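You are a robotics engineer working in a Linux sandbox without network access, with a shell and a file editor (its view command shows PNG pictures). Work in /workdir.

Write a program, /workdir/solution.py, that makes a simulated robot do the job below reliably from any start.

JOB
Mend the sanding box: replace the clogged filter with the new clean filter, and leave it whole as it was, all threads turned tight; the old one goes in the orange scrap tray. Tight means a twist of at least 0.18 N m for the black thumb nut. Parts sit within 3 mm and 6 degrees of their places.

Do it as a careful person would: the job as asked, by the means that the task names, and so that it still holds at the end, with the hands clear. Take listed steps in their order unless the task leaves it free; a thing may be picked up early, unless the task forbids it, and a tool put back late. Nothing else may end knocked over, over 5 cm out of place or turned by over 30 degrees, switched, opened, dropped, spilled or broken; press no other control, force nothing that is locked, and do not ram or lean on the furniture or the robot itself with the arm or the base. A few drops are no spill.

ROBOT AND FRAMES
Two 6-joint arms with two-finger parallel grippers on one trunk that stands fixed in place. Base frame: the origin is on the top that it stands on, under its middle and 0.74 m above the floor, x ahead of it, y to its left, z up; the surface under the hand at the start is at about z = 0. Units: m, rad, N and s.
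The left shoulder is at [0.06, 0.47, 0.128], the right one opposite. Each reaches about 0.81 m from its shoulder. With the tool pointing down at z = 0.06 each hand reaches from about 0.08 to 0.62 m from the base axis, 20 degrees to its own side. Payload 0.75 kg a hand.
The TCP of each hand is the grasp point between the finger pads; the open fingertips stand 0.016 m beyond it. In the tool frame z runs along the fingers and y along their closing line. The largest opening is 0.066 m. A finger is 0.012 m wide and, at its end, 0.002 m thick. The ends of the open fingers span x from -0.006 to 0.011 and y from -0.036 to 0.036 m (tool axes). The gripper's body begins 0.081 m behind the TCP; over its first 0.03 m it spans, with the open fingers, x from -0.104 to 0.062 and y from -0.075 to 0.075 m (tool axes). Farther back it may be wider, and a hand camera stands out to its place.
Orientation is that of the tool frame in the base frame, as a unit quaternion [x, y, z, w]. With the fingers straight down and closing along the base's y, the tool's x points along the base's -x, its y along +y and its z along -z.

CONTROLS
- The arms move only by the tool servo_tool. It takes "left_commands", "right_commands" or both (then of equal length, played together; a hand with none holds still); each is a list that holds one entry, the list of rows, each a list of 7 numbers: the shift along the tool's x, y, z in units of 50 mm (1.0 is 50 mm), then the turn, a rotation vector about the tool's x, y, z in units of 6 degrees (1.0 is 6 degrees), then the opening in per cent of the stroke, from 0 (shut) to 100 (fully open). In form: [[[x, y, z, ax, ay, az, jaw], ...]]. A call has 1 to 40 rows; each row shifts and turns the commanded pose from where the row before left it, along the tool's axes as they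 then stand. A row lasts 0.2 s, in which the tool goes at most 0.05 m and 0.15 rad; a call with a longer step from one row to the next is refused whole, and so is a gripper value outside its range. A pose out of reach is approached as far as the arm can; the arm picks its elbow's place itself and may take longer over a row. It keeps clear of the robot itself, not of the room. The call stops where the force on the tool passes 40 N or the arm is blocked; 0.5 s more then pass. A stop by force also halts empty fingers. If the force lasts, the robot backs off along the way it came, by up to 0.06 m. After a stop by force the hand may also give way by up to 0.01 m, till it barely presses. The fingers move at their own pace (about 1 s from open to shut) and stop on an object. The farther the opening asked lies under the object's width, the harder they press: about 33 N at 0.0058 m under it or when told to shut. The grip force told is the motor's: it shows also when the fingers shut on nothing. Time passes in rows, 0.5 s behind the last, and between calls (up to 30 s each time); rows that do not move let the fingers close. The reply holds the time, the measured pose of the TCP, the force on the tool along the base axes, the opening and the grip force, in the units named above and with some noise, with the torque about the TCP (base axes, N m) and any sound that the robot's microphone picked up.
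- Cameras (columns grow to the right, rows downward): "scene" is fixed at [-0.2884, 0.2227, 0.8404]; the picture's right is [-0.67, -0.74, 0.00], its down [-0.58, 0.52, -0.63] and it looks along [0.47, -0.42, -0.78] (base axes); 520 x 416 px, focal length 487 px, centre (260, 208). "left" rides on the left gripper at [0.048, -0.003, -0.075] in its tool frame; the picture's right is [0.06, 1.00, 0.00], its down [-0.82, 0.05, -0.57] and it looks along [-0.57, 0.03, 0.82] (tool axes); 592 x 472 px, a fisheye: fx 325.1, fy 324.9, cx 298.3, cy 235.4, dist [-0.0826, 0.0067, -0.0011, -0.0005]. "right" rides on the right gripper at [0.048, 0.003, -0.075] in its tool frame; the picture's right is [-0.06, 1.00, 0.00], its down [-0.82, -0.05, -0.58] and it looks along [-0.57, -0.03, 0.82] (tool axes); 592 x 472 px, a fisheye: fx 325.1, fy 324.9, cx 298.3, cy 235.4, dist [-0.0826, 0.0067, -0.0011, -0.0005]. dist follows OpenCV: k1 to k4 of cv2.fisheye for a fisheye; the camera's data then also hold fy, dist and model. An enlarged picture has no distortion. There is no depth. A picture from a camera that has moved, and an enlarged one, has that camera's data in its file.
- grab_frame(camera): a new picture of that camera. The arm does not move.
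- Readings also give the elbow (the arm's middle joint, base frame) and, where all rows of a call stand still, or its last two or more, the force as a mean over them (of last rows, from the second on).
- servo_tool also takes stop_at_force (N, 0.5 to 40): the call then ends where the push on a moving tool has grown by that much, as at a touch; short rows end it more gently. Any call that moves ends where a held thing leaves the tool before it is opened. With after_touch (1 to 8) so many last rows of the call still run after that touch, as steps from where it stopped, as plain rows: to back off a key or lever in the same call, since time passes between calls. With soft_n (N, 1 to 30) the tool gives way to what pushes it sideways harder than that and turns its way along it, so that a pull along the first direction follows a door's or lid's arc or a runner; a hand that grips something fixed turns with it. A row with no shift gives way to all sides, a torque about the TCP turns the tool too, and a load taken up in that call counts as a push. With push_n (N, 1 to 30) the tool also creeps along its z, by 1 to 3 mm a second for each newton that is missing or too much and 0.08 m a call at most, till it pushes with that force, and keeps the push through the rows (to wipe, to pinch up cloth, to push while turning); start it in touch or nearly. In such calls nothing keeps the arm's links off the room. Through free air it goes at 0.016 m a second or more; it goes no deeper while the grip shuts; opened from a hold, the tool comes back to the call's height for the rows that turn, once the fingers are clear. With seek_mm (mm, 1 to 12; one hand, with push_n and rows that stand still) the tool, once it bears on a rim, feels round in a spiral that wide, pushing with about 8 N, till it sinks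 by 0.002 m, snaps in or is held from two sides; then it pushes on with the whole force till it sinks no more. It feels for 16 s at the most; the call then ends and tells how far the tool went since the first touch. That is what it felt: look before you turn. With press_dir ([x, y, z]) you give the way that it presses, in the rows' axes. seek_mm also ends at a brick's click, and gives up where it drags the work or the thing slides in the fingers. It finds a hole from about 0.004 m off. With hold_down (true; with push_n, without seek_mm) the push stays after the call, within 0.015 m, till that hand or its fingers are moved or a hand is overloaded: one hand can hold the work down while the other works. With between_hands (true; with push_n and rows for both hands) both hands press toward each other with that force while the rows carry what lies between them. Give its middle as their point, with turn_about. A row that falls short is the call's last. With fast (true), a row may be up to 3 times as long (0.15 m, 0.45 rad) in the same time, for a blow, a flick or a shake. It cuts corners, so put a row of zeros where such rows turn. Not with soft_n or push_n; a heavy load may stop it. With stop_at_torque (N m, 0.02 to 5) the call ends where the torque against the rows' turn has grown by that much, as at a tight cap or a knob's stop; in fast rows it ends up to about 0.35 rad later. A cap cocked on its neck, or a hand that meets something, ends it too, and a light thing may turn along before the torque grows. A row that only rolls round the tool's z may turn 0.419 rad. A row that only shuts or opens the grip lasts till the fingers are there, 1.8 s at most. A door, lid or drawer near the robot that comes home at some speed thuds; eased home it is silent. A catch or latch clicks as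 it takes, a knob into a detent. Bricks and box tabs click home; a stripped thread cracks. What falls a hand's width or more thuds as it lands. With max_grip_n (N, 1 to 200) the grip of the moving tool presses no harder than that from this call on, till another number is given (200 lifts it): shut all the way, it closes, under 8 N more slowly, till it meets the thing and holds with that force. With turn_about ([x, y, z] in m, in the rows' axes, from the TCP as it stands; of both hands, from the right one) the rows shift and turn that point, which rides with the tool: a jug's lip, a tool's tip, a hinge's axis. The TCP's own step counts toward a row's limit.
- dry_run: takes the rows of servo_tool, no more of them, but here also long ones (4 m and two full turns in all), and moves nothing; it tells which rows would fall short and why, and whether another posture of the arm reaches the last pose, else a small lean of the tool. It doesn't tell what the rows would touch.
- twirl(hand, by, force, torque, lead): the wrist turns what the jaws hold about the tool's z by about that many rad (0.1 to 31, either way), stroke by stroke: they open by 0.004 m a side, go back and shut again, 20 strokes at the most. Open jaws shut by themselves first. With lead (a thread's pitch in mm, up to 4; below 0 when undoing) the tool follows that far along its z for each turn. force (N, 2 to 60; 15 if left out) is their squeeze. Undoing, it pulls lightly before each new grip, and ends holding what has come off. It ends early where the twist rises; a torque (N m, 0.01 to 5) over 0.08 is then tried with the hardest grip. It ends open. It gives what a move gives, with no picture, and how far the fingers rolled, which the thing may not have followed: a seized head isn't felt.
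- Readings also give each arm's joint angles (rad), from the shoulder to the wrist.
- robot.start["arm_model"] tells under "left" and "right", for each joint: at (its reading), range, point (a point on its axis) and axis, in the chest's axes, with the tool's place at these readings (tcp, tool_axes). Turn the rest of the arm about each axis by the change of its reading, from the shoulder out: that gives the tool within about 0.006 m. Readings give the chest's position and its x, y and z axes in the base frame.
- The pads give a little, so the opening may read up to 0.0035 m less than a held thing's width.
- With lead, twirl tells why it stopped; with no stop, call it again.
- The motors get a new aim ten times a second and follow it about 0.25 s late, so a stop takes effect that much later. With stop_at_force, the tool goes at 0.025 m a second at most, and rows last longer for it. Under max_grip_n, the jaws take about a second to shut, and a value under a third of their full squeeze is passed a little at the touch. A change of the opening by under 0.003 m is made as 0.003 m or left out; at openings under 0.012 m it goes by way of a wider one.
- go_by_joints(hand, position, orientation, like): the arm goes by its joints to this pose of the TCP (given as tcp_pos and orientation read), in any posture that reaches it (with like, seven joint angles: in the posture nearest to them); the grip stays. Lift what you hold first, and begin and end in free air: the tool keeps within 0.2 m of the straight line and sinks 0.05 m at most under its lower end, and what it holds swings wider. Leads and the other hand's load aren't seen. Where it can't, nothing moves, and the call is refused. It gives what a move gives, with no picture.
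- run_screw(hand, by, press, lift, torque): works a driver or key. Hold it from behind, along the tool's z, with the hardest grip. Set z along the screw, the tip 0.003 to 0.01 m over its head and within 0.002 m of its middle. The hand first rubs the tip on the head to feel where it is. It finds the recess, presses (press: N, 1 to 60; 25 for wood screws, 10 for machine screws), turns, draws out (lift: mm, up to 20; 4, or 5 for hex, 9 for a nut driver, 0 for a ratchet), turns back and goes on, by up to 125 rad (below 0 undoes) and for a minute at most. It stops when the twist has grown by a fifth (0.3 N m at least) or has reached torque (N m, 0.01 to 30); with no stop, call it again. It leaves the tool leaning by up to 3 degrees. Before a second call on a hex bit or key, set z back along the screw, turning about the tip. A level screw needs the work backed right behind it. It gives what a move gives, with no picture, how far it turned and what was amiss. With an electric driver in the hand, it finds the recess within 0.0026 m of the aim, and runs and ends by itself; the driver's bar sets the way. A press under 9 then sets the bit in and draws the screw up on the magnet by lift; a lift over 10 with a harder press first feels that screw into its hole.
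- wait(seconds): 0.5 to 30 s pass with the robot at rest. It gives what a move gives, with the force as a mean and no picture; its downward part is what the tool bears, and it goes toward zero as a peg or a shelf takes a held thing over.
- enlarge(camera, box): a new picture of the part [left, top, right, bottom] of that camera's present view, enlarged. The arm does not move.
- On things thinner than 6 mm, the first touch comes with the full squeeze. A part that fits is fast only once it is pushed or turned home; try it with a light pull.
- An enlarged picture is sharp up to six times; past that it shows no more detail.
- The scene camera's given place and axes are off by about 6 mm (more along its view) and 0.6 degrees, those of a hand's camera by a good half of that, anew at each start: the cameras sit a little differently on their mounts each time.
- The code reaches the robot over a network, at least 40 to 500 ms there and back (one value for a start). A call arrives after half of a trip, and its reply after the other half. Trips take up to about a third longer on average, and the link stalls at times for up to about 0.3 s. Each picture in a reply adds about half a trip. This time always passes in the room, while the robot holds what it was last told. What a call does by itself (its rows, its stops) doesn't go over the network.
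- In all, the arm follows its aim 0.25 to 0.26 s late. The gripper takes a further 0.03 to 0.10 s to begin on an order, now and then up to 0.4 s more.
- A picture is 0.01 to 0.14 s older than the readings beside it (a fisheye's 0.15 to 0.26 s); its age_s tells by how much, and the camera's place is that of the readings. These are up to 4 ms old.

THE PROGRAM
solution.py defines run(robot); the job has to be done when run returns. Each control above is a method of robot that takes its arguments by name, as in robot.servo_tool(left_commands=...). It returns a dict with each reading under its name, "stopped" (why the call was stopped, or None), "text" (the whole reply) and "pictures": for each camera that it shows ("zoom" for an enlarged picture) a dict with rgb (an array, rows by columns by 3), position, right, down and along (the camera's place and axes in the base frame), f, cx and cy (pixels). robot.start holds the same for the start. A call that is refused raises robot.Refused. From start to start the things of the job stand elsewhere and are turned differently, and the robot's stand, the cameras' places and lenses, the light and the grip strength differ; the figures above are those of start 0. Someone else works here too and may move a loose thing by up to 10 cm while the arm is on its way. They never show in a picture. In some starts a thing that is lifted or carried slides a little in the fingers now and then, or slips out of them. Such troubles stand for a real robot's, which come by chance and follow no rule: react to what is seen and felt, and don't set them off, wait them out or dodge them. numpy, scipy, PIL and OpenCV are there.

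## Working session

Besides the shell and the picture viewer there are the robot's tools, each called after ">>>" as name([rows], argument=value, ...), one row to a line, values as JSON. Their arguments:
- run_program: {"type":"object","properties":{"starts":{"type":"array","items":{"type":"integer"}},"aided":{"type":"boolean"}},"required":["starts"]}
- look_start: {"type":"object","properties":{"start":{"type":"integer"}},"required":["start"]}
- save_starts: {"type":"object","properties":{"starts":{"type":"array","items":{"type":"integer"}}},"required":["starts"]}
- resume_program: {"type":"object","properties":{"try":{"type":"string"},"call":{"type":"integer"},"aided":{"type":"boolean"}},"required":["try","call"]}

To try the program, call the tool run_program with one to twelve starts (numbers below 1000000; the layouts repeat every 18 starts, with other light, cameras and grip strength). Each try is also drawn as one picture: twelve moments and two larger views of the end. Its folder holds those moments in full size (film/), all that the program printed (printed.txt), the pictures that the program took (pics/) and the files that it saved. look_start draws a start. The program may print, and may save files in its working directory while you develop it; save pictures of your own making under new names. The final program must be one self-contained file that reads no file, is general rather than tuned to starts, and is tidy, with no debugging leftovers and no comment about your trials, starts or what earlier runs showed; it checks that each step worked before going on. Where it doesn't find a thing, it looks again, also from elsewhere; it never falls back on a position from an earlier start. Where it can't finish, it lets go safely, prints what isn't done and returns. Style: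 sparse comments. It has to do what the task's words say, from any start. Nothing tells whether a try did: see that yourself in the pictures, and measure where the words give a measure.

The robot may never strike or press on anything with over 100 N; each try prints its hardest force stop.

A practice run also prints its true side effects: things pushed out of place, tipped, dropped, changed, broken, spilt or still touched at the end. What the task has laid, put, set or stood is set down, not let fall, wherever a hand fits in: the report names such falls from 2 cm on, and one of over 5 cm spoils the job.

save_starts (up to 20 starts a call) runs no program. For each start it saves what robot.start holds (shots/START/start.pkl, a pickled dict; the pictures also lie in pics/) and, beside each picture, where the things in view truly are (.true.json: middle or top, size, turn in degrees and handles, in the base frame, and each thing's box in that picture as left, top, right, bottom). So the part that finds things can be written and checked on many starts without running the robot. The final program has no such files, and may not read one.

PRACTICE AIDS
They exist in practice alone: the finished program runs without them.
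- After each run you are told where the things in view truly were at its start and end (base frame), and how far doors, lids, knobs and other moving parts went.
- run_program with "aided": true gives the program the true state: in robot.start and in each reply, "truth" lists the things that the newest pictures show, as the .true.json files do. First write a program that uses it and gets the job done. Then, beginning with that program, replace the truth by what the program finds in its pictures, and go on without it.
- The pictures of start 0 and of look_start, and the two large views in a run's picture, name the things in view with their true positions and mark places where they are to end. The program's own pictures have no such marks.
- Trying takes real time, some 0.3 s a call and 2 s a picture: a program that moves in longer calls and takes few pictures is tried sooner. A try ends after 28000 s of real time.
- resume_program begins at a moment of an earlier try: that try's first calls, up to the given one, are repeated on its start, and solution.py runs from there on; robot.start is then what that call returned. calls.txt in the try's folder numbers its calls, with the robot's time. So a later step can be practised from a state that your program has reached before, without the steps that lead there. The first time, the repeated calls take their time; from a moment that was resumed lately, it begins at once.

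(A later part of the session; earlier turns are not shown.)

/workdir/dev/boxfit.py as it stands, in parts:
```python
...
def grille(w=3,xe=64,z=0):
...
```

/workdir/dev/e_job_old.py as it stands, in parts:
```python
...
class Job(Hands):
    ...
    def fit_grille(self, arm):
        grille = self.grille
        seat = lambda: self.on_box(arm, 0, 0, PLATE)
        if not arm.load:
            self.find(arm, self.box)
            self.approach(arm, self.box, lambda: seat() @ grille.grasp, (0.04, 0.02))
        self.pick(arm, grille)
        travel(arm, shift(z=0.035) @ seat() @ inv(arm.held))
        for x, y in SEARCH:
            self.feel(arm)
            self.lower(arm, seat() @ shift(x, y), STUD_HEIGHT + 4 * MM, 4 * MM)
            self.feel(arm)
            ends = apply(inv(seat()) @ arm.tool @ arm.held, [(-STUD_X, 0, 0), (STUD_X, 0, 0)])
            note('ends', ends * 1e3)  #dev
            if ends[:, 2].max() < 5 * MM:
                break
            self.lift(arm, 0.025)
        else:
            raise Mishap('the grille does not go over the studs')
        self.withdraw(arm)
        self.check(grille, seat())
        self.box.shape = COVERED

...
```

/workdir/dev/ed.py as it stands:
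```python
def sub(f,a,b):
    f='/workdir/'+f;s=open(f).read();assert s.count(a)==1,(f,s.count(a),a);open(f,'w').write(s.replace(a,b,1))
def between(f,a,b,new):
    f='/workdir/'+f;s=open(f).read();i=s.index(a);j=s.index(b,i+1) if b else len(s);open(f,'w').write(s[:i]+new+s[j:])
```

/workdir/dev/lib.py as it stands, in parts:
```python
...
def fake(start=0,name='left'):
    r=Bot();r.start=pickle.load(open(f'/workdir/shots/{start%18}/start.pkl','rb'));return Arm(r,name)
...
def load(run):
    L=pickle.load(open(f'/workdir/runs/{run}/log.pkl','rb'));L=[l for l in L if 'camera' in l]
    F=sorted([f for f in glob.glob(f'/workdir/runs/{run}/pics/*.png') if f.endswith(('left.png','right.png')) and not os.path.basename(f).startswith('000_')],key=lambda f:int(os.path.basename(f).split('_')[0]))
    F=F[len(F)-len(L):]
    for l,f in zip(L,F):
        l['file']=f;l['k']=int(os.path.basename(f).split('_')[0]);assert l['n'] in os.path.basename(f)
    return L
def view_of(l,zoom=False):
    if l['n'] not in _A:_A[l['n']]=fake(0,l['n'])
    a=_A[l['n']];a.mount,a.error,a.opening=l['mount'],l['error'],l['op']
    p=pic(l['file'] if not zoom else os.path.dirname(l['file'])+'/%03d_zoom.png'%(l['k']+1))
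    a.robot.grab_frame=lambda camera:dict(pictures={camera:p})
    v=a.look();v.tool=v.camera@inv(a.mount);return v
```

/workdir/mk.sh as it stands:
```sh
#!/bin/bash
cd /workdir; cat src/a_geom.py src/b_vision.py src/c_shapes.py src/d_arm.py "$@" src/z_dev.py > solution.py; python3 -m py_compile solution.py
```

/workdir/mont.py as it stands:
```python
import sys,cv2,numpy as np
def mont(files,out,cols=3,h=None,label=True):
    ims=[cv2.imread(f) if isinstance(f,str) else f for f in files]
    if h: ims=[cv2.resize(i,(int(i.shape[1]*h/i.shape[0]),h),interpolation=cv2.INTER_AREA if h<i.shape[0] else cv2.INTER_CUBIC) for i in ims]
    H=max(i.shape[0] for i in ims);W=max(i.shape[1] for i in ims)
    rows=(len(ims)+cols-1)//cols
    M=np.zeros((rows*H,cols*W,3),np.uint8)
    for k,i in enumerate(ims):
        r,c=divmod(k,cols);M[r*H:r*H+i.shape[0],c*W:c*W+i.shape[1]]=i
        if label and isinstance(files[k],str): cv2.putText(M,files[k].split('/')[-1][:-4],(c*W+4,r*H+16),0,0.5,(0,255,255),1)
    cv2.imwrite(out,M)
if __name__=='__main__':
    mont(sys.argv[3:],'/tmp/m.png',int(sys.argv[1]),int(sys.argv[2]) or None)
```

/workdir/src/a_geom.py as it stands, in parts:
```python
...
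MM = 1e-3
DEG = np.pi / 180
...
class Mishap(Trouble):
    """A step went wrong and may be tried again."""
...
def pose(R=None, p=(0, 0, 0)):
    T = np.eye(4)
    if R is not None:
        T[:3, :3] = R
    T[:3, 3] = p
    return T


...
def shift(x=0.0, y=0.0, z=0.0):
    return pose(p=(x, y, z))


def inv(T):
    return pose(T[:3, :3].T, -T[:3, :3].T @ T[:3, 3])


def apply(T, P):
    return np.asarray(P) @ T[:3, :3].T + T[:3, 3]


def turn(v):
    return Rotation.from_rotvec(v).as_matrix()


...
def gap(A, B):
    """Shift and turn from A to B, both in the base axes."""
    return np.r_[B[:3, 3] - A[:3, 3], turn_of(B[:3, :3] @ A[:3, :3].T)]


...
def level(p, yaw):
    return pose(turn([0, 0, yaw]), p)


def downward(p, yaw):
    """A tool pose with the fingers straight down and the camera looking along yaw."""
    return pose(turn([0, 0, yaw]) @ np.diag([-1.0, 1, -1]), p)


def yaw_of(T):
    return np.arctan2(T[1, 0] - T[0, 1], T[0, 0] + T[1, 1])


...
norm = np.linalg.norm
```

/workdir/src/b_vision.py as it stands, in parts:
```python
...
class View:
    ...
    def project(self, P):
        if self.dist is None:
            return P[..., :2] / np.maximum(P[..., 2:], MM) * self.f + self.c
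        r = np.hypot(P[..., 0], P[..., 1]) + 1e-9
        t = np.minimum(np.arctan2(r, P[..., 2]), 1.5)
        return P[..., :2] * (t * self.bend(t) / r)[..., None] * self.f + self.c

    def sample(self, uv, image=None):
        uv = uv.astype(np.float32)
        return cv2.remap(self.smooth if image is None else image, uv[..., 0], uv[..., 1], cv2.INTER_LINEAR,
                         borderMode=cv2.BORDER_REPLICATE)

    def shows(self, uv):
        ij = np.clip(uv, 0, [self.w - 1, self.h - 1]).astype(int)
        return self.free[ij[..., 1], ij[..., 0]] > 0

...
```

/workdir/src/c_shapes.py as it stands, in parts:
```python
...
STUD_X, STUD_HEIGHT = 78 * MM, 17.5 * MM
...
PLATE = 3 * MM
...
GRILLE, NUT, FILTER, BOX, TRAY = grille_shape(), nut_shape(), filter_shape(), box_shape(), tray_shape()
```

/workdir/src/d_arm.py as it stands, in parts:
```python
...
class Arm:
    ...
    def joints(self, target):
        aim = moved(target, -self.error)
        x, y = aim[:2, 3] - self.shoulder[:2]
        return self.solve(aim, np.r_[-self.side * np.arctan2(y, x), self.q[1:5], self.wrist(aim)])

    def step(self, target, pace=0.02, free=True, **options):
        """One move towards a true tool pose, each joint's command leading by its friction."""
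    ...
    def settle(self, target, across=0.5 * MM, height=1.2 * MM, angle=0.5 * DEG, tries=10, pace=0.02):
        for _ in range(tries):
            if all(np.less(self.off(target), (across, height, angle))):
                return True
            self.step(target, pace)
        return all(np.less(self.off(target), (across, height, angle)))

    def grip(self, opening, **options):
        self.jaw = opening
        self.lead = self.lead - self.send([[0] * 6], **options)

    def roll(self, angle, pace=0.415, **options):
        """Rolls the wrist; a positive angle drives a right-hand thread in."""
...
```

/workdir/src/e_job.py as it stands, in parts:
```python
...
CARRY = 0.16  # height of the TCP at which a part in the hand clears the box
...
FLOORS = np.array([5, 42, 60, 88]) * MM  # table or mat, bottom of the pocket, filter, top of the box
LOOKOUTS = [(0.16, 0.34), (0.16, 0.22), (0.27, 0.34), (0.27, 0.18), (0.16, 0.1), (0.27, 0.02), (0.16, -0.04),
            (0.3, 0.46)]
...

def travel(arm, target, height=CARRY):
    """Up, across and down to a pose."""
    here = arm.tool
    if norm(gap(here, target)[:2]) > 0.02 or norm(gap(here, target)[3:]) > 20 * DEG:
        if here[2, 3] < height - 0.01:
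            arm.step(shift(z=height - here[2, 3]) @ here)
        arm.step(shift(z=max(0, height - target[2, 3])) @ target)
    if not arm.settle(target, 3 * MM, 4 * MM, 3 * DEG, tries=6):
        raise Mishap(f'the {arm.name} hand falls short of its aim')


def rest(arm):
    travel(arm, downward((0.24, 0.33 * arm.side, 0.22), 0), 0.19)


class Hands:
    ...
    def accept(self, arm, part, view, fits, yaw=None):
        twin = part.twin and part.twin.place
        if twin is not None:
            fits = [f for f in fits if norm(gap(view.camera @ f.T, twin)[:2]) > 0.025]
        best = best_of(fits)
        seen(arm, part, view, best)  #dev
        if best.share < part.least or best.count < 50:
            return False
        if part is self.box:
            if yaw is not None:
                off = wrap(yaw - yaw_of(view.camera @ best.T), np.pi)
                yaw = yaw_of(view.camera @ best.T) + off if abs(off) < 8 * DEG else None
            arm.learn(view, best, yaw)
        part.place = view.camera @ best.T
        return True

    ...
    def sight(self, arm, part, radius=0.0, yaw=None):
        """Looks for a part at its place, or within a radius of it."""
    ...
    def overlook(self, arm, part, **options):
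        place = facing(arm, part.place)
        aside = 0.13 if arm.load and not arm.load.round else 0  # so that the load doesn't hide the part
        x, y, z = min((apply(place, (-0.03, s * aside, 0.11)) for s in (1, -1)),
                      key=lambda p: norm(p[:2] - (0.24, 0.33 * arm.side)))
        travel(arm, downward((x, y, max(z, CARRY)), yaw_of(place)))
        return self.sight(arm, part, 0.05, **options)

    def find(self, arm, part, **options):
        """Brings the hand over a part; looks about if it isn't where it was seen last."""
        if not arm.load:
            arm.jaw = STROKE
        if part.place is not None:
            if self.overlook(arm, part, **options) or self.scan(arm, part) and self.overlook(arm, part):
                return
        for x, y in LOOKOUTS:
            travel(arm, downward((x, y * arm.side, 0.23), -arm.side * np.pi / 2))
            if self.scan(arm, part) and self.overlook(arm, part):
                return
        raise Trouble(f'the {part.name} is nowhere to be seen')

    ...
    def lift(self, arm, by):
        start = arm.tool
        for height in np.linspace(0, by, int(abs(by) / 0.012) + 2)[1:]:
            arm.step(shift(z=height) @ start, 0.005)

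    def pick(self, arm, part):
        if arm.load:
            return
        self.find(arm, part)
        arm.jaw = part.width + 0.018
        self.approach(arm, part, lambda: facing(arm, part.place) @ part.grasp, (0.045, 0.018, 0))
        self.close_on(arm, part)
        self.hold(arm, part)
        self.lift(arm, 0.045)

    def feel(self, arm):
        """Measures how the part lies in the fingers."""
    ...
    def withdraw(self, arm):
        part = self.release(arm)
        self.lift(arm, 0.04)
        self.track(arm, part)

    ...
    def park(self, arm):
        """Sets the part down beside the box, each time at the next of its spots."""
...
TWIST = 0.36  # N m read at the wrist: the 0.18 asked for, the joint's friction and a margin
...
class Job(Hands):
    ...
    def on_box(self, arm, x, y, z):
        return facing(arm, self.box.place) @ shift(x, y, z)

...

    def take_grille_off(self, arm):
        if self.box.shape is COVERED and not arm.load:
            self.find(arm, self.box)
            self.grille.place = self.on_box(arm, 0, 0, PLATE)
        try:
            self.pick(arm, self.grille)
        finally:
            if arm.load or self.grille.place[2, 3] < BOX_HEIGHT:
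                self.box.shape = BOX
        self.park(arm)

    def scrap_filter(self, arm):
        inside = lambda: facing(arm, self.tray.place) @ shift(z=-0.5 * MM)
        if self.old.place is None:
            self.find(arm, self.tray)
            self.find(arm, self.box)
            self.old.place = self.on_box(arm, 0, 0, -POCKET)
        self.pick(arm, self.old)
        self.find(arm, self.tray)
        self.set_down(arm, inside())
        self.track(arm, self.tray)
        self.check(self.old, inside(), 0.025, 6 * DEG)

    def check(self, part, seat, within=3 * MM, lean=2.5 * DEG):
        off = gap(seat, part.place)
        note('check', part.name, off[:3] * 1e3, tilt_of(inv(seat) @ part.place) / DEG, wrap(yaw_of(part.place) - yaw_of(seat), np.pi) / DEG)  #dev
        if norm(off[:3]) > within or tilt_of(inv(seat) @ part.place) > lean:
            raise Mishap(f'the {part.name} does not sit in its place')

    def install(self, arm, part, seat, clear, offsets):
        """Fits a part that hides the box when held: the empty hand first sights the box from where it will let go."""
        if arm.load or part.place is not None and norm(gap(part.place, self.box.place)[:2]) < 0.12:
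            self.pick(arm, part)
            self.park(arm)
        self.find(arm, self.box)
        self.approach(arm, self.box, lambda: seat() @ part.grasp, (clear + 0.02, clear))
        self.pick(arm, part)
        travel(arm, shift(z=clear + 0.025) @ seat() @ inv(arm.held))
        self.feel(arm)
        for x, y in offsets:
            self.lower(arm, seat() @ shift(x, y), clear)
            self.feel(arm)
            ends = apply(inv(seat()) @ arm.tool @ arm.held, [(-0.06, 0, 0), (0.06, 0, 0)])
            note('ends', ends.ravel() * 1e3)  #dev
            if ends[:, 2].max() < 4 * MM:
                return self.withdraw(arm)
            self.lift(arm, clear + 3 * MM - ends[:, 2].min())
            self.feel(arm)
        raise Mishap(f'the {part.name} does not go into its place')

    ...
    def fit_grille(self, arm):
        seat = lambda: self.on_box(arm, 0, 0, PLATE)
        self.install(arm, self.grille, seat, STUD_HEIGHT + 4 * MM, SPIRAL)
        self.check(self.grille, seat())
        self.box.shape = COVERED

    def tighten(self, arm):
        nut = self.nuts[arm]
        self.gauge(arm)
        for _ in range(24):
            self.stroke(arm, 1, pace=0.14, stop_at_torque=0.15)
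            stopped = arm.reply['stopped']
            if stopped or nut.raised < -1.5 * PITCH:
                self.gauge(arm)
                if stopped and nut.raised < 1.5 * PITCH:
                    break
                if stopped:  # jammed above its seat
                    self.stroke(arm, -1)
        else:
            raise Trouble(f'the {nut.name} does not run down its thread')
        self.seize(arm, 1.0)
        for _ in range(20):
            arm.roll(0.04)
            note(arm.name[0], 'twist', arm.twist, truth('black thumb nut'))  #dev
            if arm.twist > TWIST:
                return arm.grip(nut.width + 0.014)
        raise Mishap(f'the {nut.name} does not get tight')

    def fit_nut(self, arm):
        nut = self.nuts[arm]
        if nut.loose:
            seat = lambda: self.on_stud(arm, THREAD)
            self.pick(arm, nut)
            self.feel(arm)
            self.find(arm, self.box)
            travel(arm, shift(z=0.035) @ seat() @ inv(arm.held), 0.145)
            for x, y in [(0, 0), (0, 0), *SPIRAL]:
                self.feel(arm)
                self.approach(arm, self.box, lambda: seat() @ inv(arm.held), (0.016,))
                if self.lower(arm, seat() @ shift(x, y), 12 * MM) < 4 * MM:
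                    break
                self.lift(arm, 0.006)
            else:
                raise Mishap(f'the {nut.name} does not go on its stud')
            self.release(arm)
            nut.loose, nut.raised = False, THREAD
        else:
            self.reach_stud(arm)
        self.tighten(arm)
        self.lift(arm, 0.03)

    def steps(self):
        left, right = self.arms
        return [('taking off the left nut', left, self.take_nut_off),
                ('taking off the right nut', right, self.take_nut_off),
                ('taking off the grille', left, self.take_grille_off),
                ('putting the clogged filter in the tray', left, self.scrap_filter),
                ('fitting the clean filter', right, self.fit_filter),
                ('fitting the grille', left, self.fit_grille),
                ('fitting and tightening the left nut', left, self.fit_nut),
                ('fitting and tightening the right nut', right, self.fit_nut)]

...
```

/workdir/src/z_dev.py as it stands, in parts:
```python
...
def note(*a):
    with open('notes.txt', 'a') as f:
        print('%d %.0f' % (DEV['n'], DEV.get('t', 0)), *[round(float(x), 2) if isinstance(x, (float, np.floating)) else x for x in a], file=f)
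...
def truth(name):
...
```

```bash
cd /workdir; sed -n '280,286p' runs/013_start2/notes.txt | cut -c1-150; python3 - <<'E'
import json,numpy as np
for s in range(18):
    T=json.load(open(f'/workdir/shots/{s}/pics/000_scene.true.json'));T=T if isinstance(T,list) else T.get('things',T)
    d={t['name']:t for t in T}
    f=d.get('clean filter');b=d.get('repair board')
    c=f['centre'] if f else None
    print(s,b and b['centre'][1],c,f and f['yaw'],c and round(float(np.hypot(c[0]-.06,c[1]+.47)),3))
E
python3 mont.py 6 250 $(for s in $(seq 0 17); do echo shots/$s/pics/000_scene.png; done)
```

```text
1061 1301 l sees box 0.63 237 [155.85 -48.73  83.32] 90.45 tilt 0.55 err [ 2.54 -2.46 -2.02]
1063 1302 l sees box 0.58 232 [156.89 -49.63  81.96] 90.73 tilt 0.37 err [ 2.16 -2.85 -2.01]
1066 1308 l sees grille 0.48 572 [323.15 310.26   6.46] -1.18 tilt 2.66 err [ 2.34 -3.17 -2.01]
1067 1308 l sees grille 0.66 572 [350.91 305.49   7.81] -1.81 tilt 2.83 err [ 2.34 -3.17 -2.01]
1070 1320 l sees grille 0.69 572 [353.31 304.38   4.31] -1.74 tilt 3.46 err [ 2.34 -3.17 -2.01]
1073 1324 l sees grille 0.63 379 [349.45 306.81  -1.07] -1.1 tilt 3.62 err [ 2.34 -3.17 -2.01]
1075 1325 l sees grille 0.62 376 [348.53 307.98   1.33] -0.92 tilt 3.66 err [ 2.34 -3.17 -2.01]
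0 -0.045 [0.106, -0.282, 0.03] -99.0 0.194
1 0.005 [0.163, -0.249, 0.03] 36.0 0.244
2 -0.045 [0.095, -0.295, 0.03] -145.0 0.178
3 -0.045 [0.081, -0.223, 0.03] 176.0 0.248
4 -0.045 [0.124, -0.289, 0.03] -55.0 0.192
5 -0.045 [0.165, -0.328, 0.029] -48.0 0.177
6 -0.045 [0.098, -0.294, 0.03] 144.0 0.18
7 -0.045 [0.083, -0.286, 0.03] -15.0 0.185
8 -0.045 [0.138, -0.323, 0.03] -50.0 0.166
9 -0.045 [0.114, -0.312, 0.03] -40.0 0.167
10 -0.045 [0.184, -0.269, 0.03] -145.0 0.236
11 -0.045 [0.126, -0.231, 0.03] 24.0 0.248
12 -0.045 [0.081, -0.206, 0.03] 166.0 0.265
13 0.005 [0.077, -0.198, 0.029] -26.0 0.273
14 -0.045 [0.199, -0.305, 0.03] -78.0 0.216
15 -0.045 [0.196, -0.301, 0.03] -175.0 0.217
16 -0.045 [0.167, -0.268, 0.03] -44.0 0.229
17 -0.045 [0.106, -0.297, 0.03] 138.0 0.179
```

View /tmp/m.png

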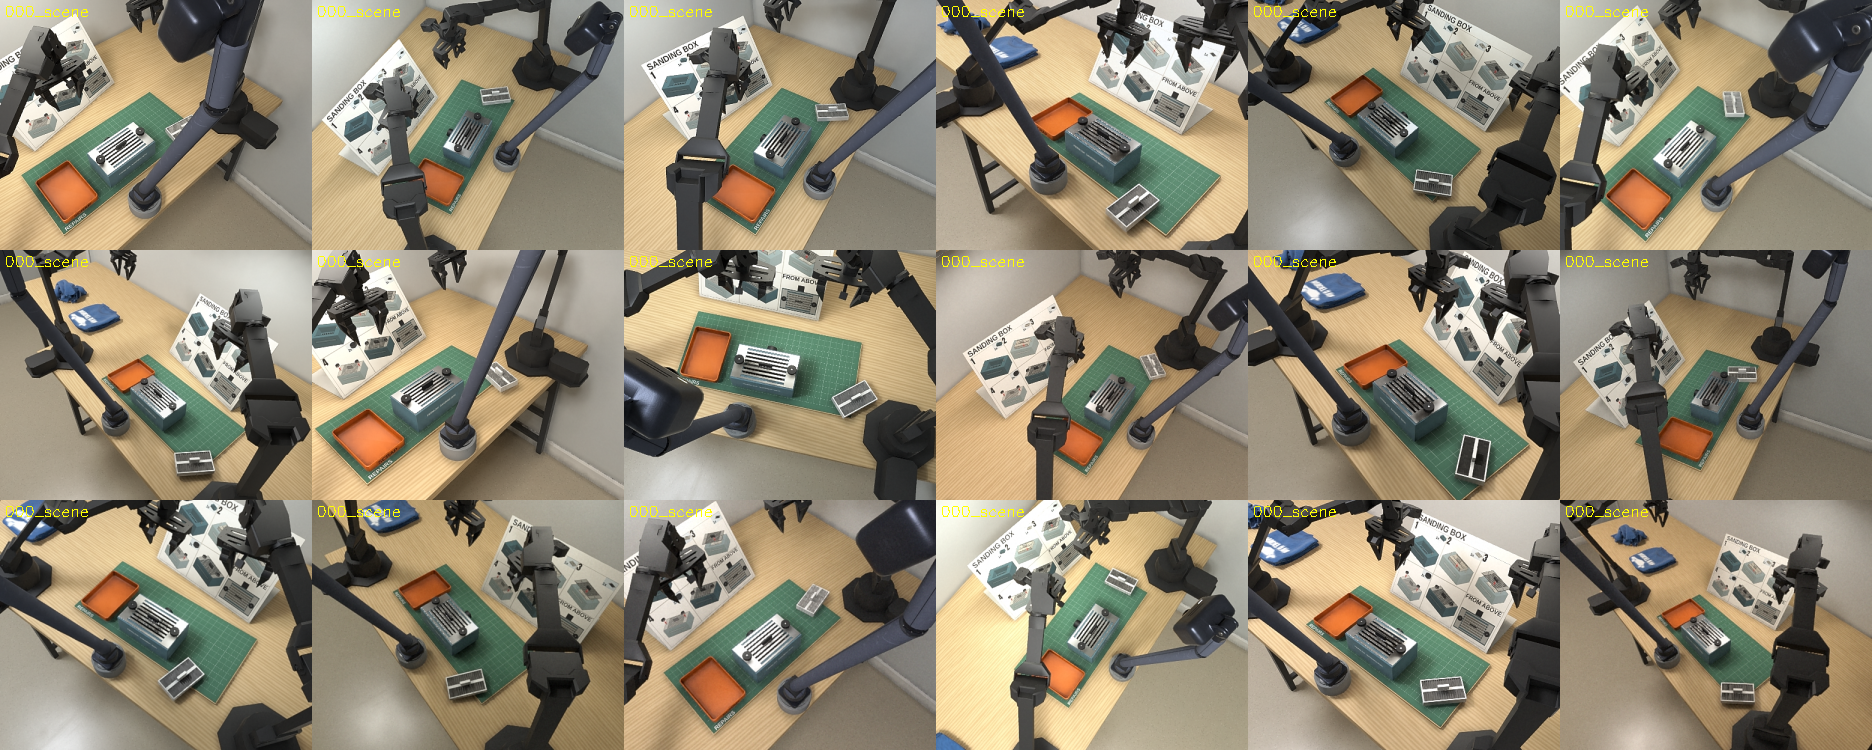

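```bash
cd /workdir; for s in 0 2 3 5 7; do echo "== $s"; awk '/===== fitting and tightening the left/,0' runs/013_start$s/notes.txt | grep -e lowered -e 'nut height' -e twist | sed -e 's/\[(\[.*//' | awk '{if($4=="twist") printf "%s ", $5; else print "\n"$0}' | grep -v '^$' | cut -c1-150; done
```

```text
== 0
495 663 l lowered left nut [ 0.4  -0.44  8.75 -0.44 -0.19 -0.03] aim 6.0 [-0.5  2.1  9.6] 
506 675 l lowered left nut [ 0.71 -0.75  8.69 -0.26 -0.07 -0.26] aim 7.5 [ 0.6 -1.5  7.9] 
516 686 l lowered left nut [ 0.48 -0.24  8.65 -0.23 -0.02 -0.03] aim 6.0 [ 0.3 -0.9  6.2] 
534 705 l lowered left nut [ 0.9  -1.18  8.73 -0.17 -0.09 -0.11] aim 6.0 [ 0.9 -0.9  7.7] 
545 716 l lowered left nut [ 0.64 -0.37  8.64  0.06 -0.    0.1 ] aim 4.5 [-0.6 -0.1 10.2] 
564 735 l lowered left nut [-1.16  0.56  2.9   0.06 -0.05  0.32] aim 3.0 [-0.3 -0.9  5.8] 
572 741 l nut height 0.55 92 [-0.39 -0.01  5.76] 
645 880 l nut height 0.52 93 [-0.23 -0.03  0.09] 
0.24 0.19 0.18 0.23 0.26 0.28 0.31 0.32 0.31 0.34 0.43 
717 962 r lowered right nut [ 0.16  1.23 -0.13  0.2   0.04 -0.06] aim -1.5 [-0.2 -0.4  7.2] 
727 970 r nut height 0.68 94 [0.57 0.19 5.89] 
795 1103 r nut height 0.6 94 [0.46 0.32 0.45] 
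0.22 0.23 0.25 0.33 0.32 0.35 0.41 
== 2
1459 1760 l lowered left nut [-1.09  0.01  0.5   0.1   0.18  0.02] aim 0.0 [-1.  -0.4  9.1] 
1466 1764 l nut height 0.45 94 [-0.18 -0.63  5.31] 
1532 1895 l nut height 0.46 95 [-0.16 -0.66 -1.34] 
0.2 0.2 0.28 0.32 0.32 0.35 0.38 
1583 1954 r lowered right nut [ 0.19 -0.32  8.21  0.07  0.01 -0.04] aim 7.5 [0.8 0.5 7.4] 
1599 1969 r lowered right nut [-0.28  0.65  1.67  0.41 -0.07 -0.05] aim -1.5 [-0.2  1.8  5.6] 
1606 1974 r nut height 0.66 94 [0.62 0.55 5.99] 
1666 2103 r nut height 0.58 94 [0.5  0.62 0.84] 
0.23 0.24 0.21 0.24 0.34 0.37 
== 3
556 726 l lowered left nut [ 0.06  0.13 -0.31  0.25  0.05 -0.04] aim -3.0 [-0.8  1.6 11.9] 
564 732 l nut height 0.58 94 [0.15 0.12 6.11] 
632 864 l nut height 0.55 94 [ 0.14 -0.01 -0.26] 
0.33 0.38 
691 932 r lowered right nut [-0.63  0.   -0.08 -0.03  0.07  0.06] aim -1.5 [-0.3  2.   8.5] 
698 937 r nut height 0.62 94 [0.19 0.37 6.26] 
762 1063 r nut height 0.59 94 [ 0.09  0.35 -0.02] 
0.23 0.19 0.26 0.16 0.12 0.22 0.24 0.25 0.36 0.35 0.38 
== 5
521 824 l lowered left nut [ 0.28 -1.03  8.31 -0.37 -0.13  0.02] aim 6.0 [1.4 0.4 7. ] 
533 839 l lowered left nut [ 0.12  0.25  7.99 -0.03 -0.06  0.  ] aim 7.5 [-0.2  1.1  7.7] 
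545 854 l lowered left nut [ 0.23  0.31  7.93 -0.03  0.04  0.02] aim 6.0 [-0.1  0.3 13.5] 
564 878 l lowered left nut [-0.09  0.47  8.26 -0.03  0.07 -0.13] aim 6.0 [ 0.2  0.  13.7] 
576 893 l lowered left nut [-0.38 -1.08  8.45 -0.24 -0.01 -0.14] aim 6.0 [0.6 1.4 9.5] 
587 907 l lowered left nut [-0.57  0.22  8.27 -0.13  0.25 -0.12] aim 7.5 [-0.2 -1.2  5.9] 
610 934 l lowered left nut [-0.26 -0.11  0.43 -0.33 -0.02  0.06] aim -3.0 [-1.1 -0.5  8.2] 
617 940 l nut height 0.52 94 [-0.21 -0.67  5.54] 
687 1091 l nut height 0.49 94 [-0.28 -0.63 -0.57] 
0.21 0.25 0.32 0.29 0.36 0.32 0.42 
739 1165 r lowered right nut [ 0.66  0.13  7.69  0.02  0.11 -0.15] aim 6.0 [ 0.4 -1.8  9.9] 
755 1184 r lowered right nut [ 0.79  0.11  7.91  0.1   0.04 -0.14] aim 7.5 [ 0.3 -0.8  9. ] 
772 1204 r lowered right nut [-0.45  0.87 -0.18 -0.02  0.16 -0.02] aim -1.5 [-1.4  0.9  6.7] 
778 1209 r nut height 0.62 94 [0.55 0.23 6.66] 
840 1352 r nut height 0.6 94 [0.3  0.43 0.16] 
0.18 0.2 0.27 0.31 0.32 0.33 0.39 
== 7
489 660 l lowered left nut [ 0.62 -0.04  0.15  0.07 -0.34 -0.03] aim -1.5 [-0.9  0.2 12.3] 
496 664 l nut height 0.47 94 [-0.37  0.6   5.06] 
562 796 l nut height 0.47 94 [-0.2   0.62 -0.42] 
0.25 0.28 0.34 0.33 0.36 0.43 
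618 860 r lowered right nut [-0.49  0.41  0.21  0.47 -0.03 -0.13] aim -3.0 [-1.6  0.2 11.3] 
627 868 r nut height 0.66 94 [0.54 0.02 6.01] 
686 990 r nut height 0.58 93 [0.38 0.32 0.58] 
0.14 0.2 0.19 0.24 0.24 0.28 0.26 0.26 0.28 0.35 0.37 
```

```bash
cd /workdir; cat > /tmp/a.py <<'E'
exec(open('/workdir/dev/lib.py').read())
a=fake(1,'right')
def elbow(q):
    T=np.eye(4)
    for axis,point,angle in list(zip(a.axes,a.points,q-a.home))[:2]:
        R=turn(axis*angle);T=T@pose(R,point-R@point)
    return apply(T,a.points[2])
for s in (0,1,2,3,5,7):
    J=pickle.load(open(f'runs/013_start{s}/joints.pkl','rb'))
    E=np.array([elbow(j['q']) for j in J if j['n']=='right']);print(s,E[E[:,1].argmin()]*1e3)
    L=load(f'013_start{s}');out={}
    for l in L:
        if 'filter' in l.get('part','') and l.get('share',0)>.5:
            v=view_of(l);T=inv(v.camera)@l['found']
            P=np.array([(x,y,-1) for x in np.arange(-48,48.1,.5) for y in (-24,-14,14,24)])*MM
            uv=v.project(apply(T,P));ok=v.shows(uv);g=v.sample(uv[ok][None],v.rgb.astype(np.float32))[0].mean(1)
            P=np.array([(x,0,0) for x in (-50,-45,-40,-35,35,40,45,50)])*MM
            uv=v.project(apply(T,P));ok=v.shows(uv);f=np.median(v.sample(uv[ok][None])[0].mean(1))
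            out.setdefault(l['part'],[]).append('%d/%d/%d'%(g.mean(),np.percentile(g,90),f))
    for k,x in out.items():print('  ',k,*x)
E
python3 /tmp/a.py
```

```text
0 [  25.6  -603.04  401.28]
   clogged filter 47/59/131 43/62/136 38/53/82 35/54/74 30/43/137
   clean filter 59/70/250 57/70/241 73/102/246 64/88/207 59/83/193 89/113/241
1 [   3.88 -557.23  415.73]
   clogged filter 54/64/140 53/68/153 48/62/111 46/63/109 37/47/155
2 [  37.21 -615.24  396.26]
   clogged filter 42/51/114 42/50/113 37/50/112 37/50/83 28/43/68 27/36/112
   clean filter 88/113/226 56/70/216 60/79/212 55/76/213 50/69/206 71/90/198
3 [ -27.02 -572.83  402.57]
   clogged filter 69/82/175 56/75/161 55/72/124 53/74/119 49/63/187
   clean filter 86/129/177 81/95/178 75/97/176 81/105/189 77/106/184 78/112/177 66/87/179
5 [ -35.61 -587.04  393.88]
   clogged filter 53/64/134 47/66/141 48/65/112 40/59/95 40/54/163
   clean filter 85/110/236 62/76/218 82/103/254 68/91/209 71/98/221 80/101/217
7 [  46.44 -584.96  411.16]
   clogged filter 53/64/140 42/58/129 39/54/95 40/59/96 42/54/163
   clean filter 105/120/254 107/125/254 98/127/247 97/132/246 100/142/242 95/120/254
```

```bash
cd /workdir; python3 - <<'E'
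import re
for s in (0,2,3,5,7):
    L=open(f'/workdir/runs/013_start{s}/notes.txt').read().split('===== fitting and tightening')[1:]
    for part,i in zip(L,(0,1)):
        out=[]
        for l in part.split('\n'):
            w=l.split()
            if len(w)>4 and w[3] in('twist','stroke'):
                T=eval(l[l.index('[(['):]);T=sorted(T,key=lambda t:-t[0][1]);t=[t for t in T if t[0][2]>.08];t=t[0] if i==0 else t[-1]
                tw=w[4] if w[3]=='twist' else l[:l.index('[([')].split()[-1]
                out.append(('S' if w[3]=='stroke' else '')+'%s@%d'%(tw,t[1]))
        print(s,i,*out)
E
grep -h stroke runs/013_start0/notes.txt | head -9 | sed 's/\[(\[.*//' | cut -c1-120
```

```text
0 0 S0.02@-88 S0.06@-35 S0.04@16 S0.06@68 S0.03@119 S0.03@172 S0.04@-135 S-0.22@-162 0.24@-163 0.19@-163 0.18@-163 0.23@-163 0.26@-165 0.28@-166 0.31@-168 0.32@-170 0.31@-172 0.34@-174 0.43@-176
0 1 S0.05@-89 S0.05@-35 S0.05@20 S0.05@72 S0.08@123 S0.07@175 S0.07@-133 S-0.18@-148 0.22@-149 0.23@-151 0.25@-153 0.33@-155 0.32@-157 0.35@-159 0.41@-161
2 0 S0.04@-95 S0.05@-42 S0.02@17 S0.03@69 S0.03@119 S0.0@171 S0.06@-134 S-0.17@-150 0.2@-151 0.2@-153 0.28@-156 0.32@-158 0.32@-160 0.35@-162 0.38@-164
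2 1 S-0.01@-90 S0.06@-37 S0.04@15 S0.06@67 S0.07@118 S0.03@173 S0.13@-134 S-0.15@-144 0.23@-145 0.24@-147 0.21@-149 0.24@-151 0.34@-153 0.37@-155
3 0 S0.06@-89 S0.04@-37 S0.01@15 S0.02@66 S0.05@117 S0.04@170 S0.16@-138 S-0.21@-151 0.33@-152 0.38@-154
3 1 S0.03@-100 S0.04@-49 S0.09@2 S0.02@54 S0.06@106 S0.01@156 S0.13@-151 S-0.15@-158 0.23@-158 0.19@-161 0.26@-162 0.16@-162 0.12@-162 0.22@-162 0.24@-163 0.25@-165 0.36@-167 0.35@-169 0.38@-170
5 0 S0.01@-83 S0.08@-33 S-0.01@20 S0.05@76 S0.08@134 S0.0@-175 S0.06@-125 S-0.21@-155 0.21@-156 0.25@-158 0.32@-160 0.29@-163 0.36@-165 0.32@-167 0.42@-169
5 1 S0.09@-91 S0.04@-37 S0.03@15 S0.04@68 S0.01@118 S0.08@172 S0.03@-135 S-0.17@-147 0.18@-148 0.2@-150 0.27@-153 0.31@-154 0.32@-157 0.33@-159 0.39@-161
7 0 S0.02@-91 S0.02@-37 S0.05@16 S0.05@66 S0.03@116 S0.03@171 S0.07@-136 S-0.24@-150 0.25@-151 0.28@-153 0.34@-155 0.33@-157 0.36@-159 0.43@-161
7 1 S0.03@-89 S0.01@-36 S0.03@18 S0.03@72 S0.03@121 S0.03@175 S0.03@-133 S-0.19@-161 0.14@-161 0.2@-161 0.19@-163 0.24@-165 0.24@-166 0.28@-168 0.26@-169 0.26@-170 0.28@-171 0.35@-172 0.37@-174
26 39 l stroke 0.86 -5.39 26.0 [ 0.11 -0.38  7.64] [ 0.3 -4.7 -0.4] -0.01 
31 48 l stroke 1.71 -5.39 26.7 [-0.94 -0.26  9.03] [ 1.4 -2.7  0.1] -0.02 
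37 58 l stroke 2.57 -5.39 26.9 [-0.01 -0.27  9.46] [-1.7  2.9  3.8] -0.03 
43 69 l stroke 3.43 -5.39 26.2 [-0.15 -0.61 10.28] [ 1.2 -4.  -0.3] -0.04 
49 79 l stroke 4.29 -5.39 26.0 [ 1.87 -0.61 11.28] [-3.6  4.9 -0.4] -0.03 
56 90 l stroke 5.14 -5.38 26.9 [-0.65 -0.4  12.07] [ 0.9 -9.1 -0.9] -0.05 
64 101 l stroke 6.0 -5.39 26.7 [ 0.49 -0.19 12.78] [-1.1  2.6  4.6] -0.01 
71 112 l stroke 6.86 -5.39 26.0 [ 0.65 -0.38 16.26] [-0.1 -0.6 -0.6] -0.01 
137 200 r stroke 0.86 -5.38 26.0 [ 0.29 -0.28  7.59] [-0.6 -3.3  7.6] 0.01 
```

```bash
cd /workdir; cat > /tmp/p.py <<'E'
exec(open('/workdir/dev/ed.py').read())
F='src/e_job.py'
between(F,'LOOKOUTS =','NUDGES','''ELBOW_ROOM = 0.23  # a raised hand any nearer to the shoulder swings the elbow far out behind
LOOKOUTS = [(0.2, 0.29), (0.16, 0.22), (0.29, 0.4), (0.27, 0.18), (0.16, 0.1), (0.27, 0.02), (0.16, -0.04),
            (0.32, 0.5)]
''')
between(F,'def travel(','def rest(','''def aloft(arm, T, height):
    """The pose raised to at least a height, and moved out from the shoulder if need be."""
    out = T[:2, 3] - arm.shoulder[:2]
    return shift(*out * max(0, ELBOW_ROOM / norm(out) - 1), max(0, height - T[2, 3])) @ T


def travel(arm, target, height=CARRY):
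    """Up, across and down to a pose."""
    here = arm.tool
    if norm(gap(here, target)[:2]) > 0.02 or norm(gap(here, target)[3:]) > 20 * DEG:
        if here[2, 3] < height - 0.01:
            arm.step(aloft(arm, here, height))
        arm.step(aloft(arm, target, height))
    if not arm.settle(target, 3 * MM, 4 * MM, 3 * DEG, tries=6):
        raise Mishap(f'the {arm.name} hand falls short of its aim')


''')
between(F,'        x, y, z = min((apply(place','    def find(','''        spot = min((apply(place, (-0.03, s * aside, 0.11)) for s in (1, -1)),
                   key=lambda p: norm(p[:2] - (0.24, 0.33 * arm.side)))
        travel(arm, aloft(arm, downward(spot, yaw_of(place)), CARRY))
        return self.sight(arm, part, 0.12, **options)

''')
sub(F,'''        self.find(arm, part)
        arm.jaw = part.width + 0.018
''','''        self.find(arm, part)
        if part.round:  # the fingers are to close along a wall of the box that stands near
            end, side, _ = np.abs(apply(inv(self.box.place), part.place[:3, 3])) - (0.094, 0.056, 0)
            part.place = level(part.place[:3, 3], yaw_of(self.box.place) + np.pi / 2 * (max(end, 0) < side < 0.07))
        arm.jaw = part.width + 0.018
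''')
between(F,'    def take_grille_off','    def scrap_filter','''    def take_grille_off(self, arm):
        if self.grille.place is None:
            self.find(arm, self.box)
            self.grille.place = self.on_box(arm, 0, 0, PLATE)
        self.pick(arm, self.grille)
        self.park(arm)
        self.box.shape = BOX

''')
between(F,'            ends = apply(inv(seat())','        raise Mishap(f\'the {part.name} does not go into','''            ends = apply(inv(seat()) @ arm.tool @ arm.held, [(-STUD_X, 0, 0), (STUD_X, 0, 0)])
            note('ends', ends.ravel() * 1e3)  #dev
            if ends[:, 2].max() < 8.5 * MM:
                return self.withdraw(arm)
            self.lift(arm, clear + 3 * MM - ends[:, 2].min())
            self.feel(arm)
''')
sub(F,'self.check(self.grille, seat())','self.check(self.grille, seat(), 7 * MM)')
sub(F,'12 * MM) < 4 * MM:','12 * MM) < 5 * MM:')
between(F,'        for _ in range(20):\n            arm.roll(0.04)','    def fit_nut','''        twists = [0.0] * 5
        for _ in range(20):
            arm.roll(0.04)
            note(arm.name[0], 'twist', arm.twist, truth('black thumb nut'))  #dev
            twists.append(arm.twist)
            if arm.twist > TWIST or np.mean(twists[-5:]) > 0.8 * TWIST:
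                return arm.grip(nut.width + 0.014)
        raise Mishap(f'the {nut.name} does not get tight')

''')
sub(F,'''        return [('taking off the left nut', left, self.take_nut_off),''','''        return [('finding the clean filter', right, lambda arm: self.find(arm, self.new)),
                ('taking off the left nut', left, self.take_nut_off),''')
sub(F,"if arm.load or part.place is not None and norm(","if arm.load or norm(")
sub(F,"twin)[:2]) > 0.025]","twin)[:2]) > (0.02 if part.round else 0.05)]")
E
python3 /tmp/p.py; ./mk.sh src/e_job.py; python3 dev/mock.py | tail -4
cat > dev/sumr.sh <<'E'
#!/bin/bash
# summary of a batch: sumr.sh 014
cd /workdir/runs
for d in $1_start*; do echo "== $d $(tail -1 $d/notes.txt | cut -d' ' -f1,2) lowered: $(grep -c lowered $d/notes.txt)"; awk '/=====/{s=$0; sub(/.*===== /,"",s)} /MISHAP|GIVE|CRASH/{print "   ["s"] "$0}' $d/notes.txt | cut -c1-150; done
E
chmod +x dev/sumr.sh
```

```text
393 503 ===== fitting and tightening the left nut
486 647 ===== fitting and tightening the right nut
572 781 r twist 0.4 []
The sanding box is mended.
```

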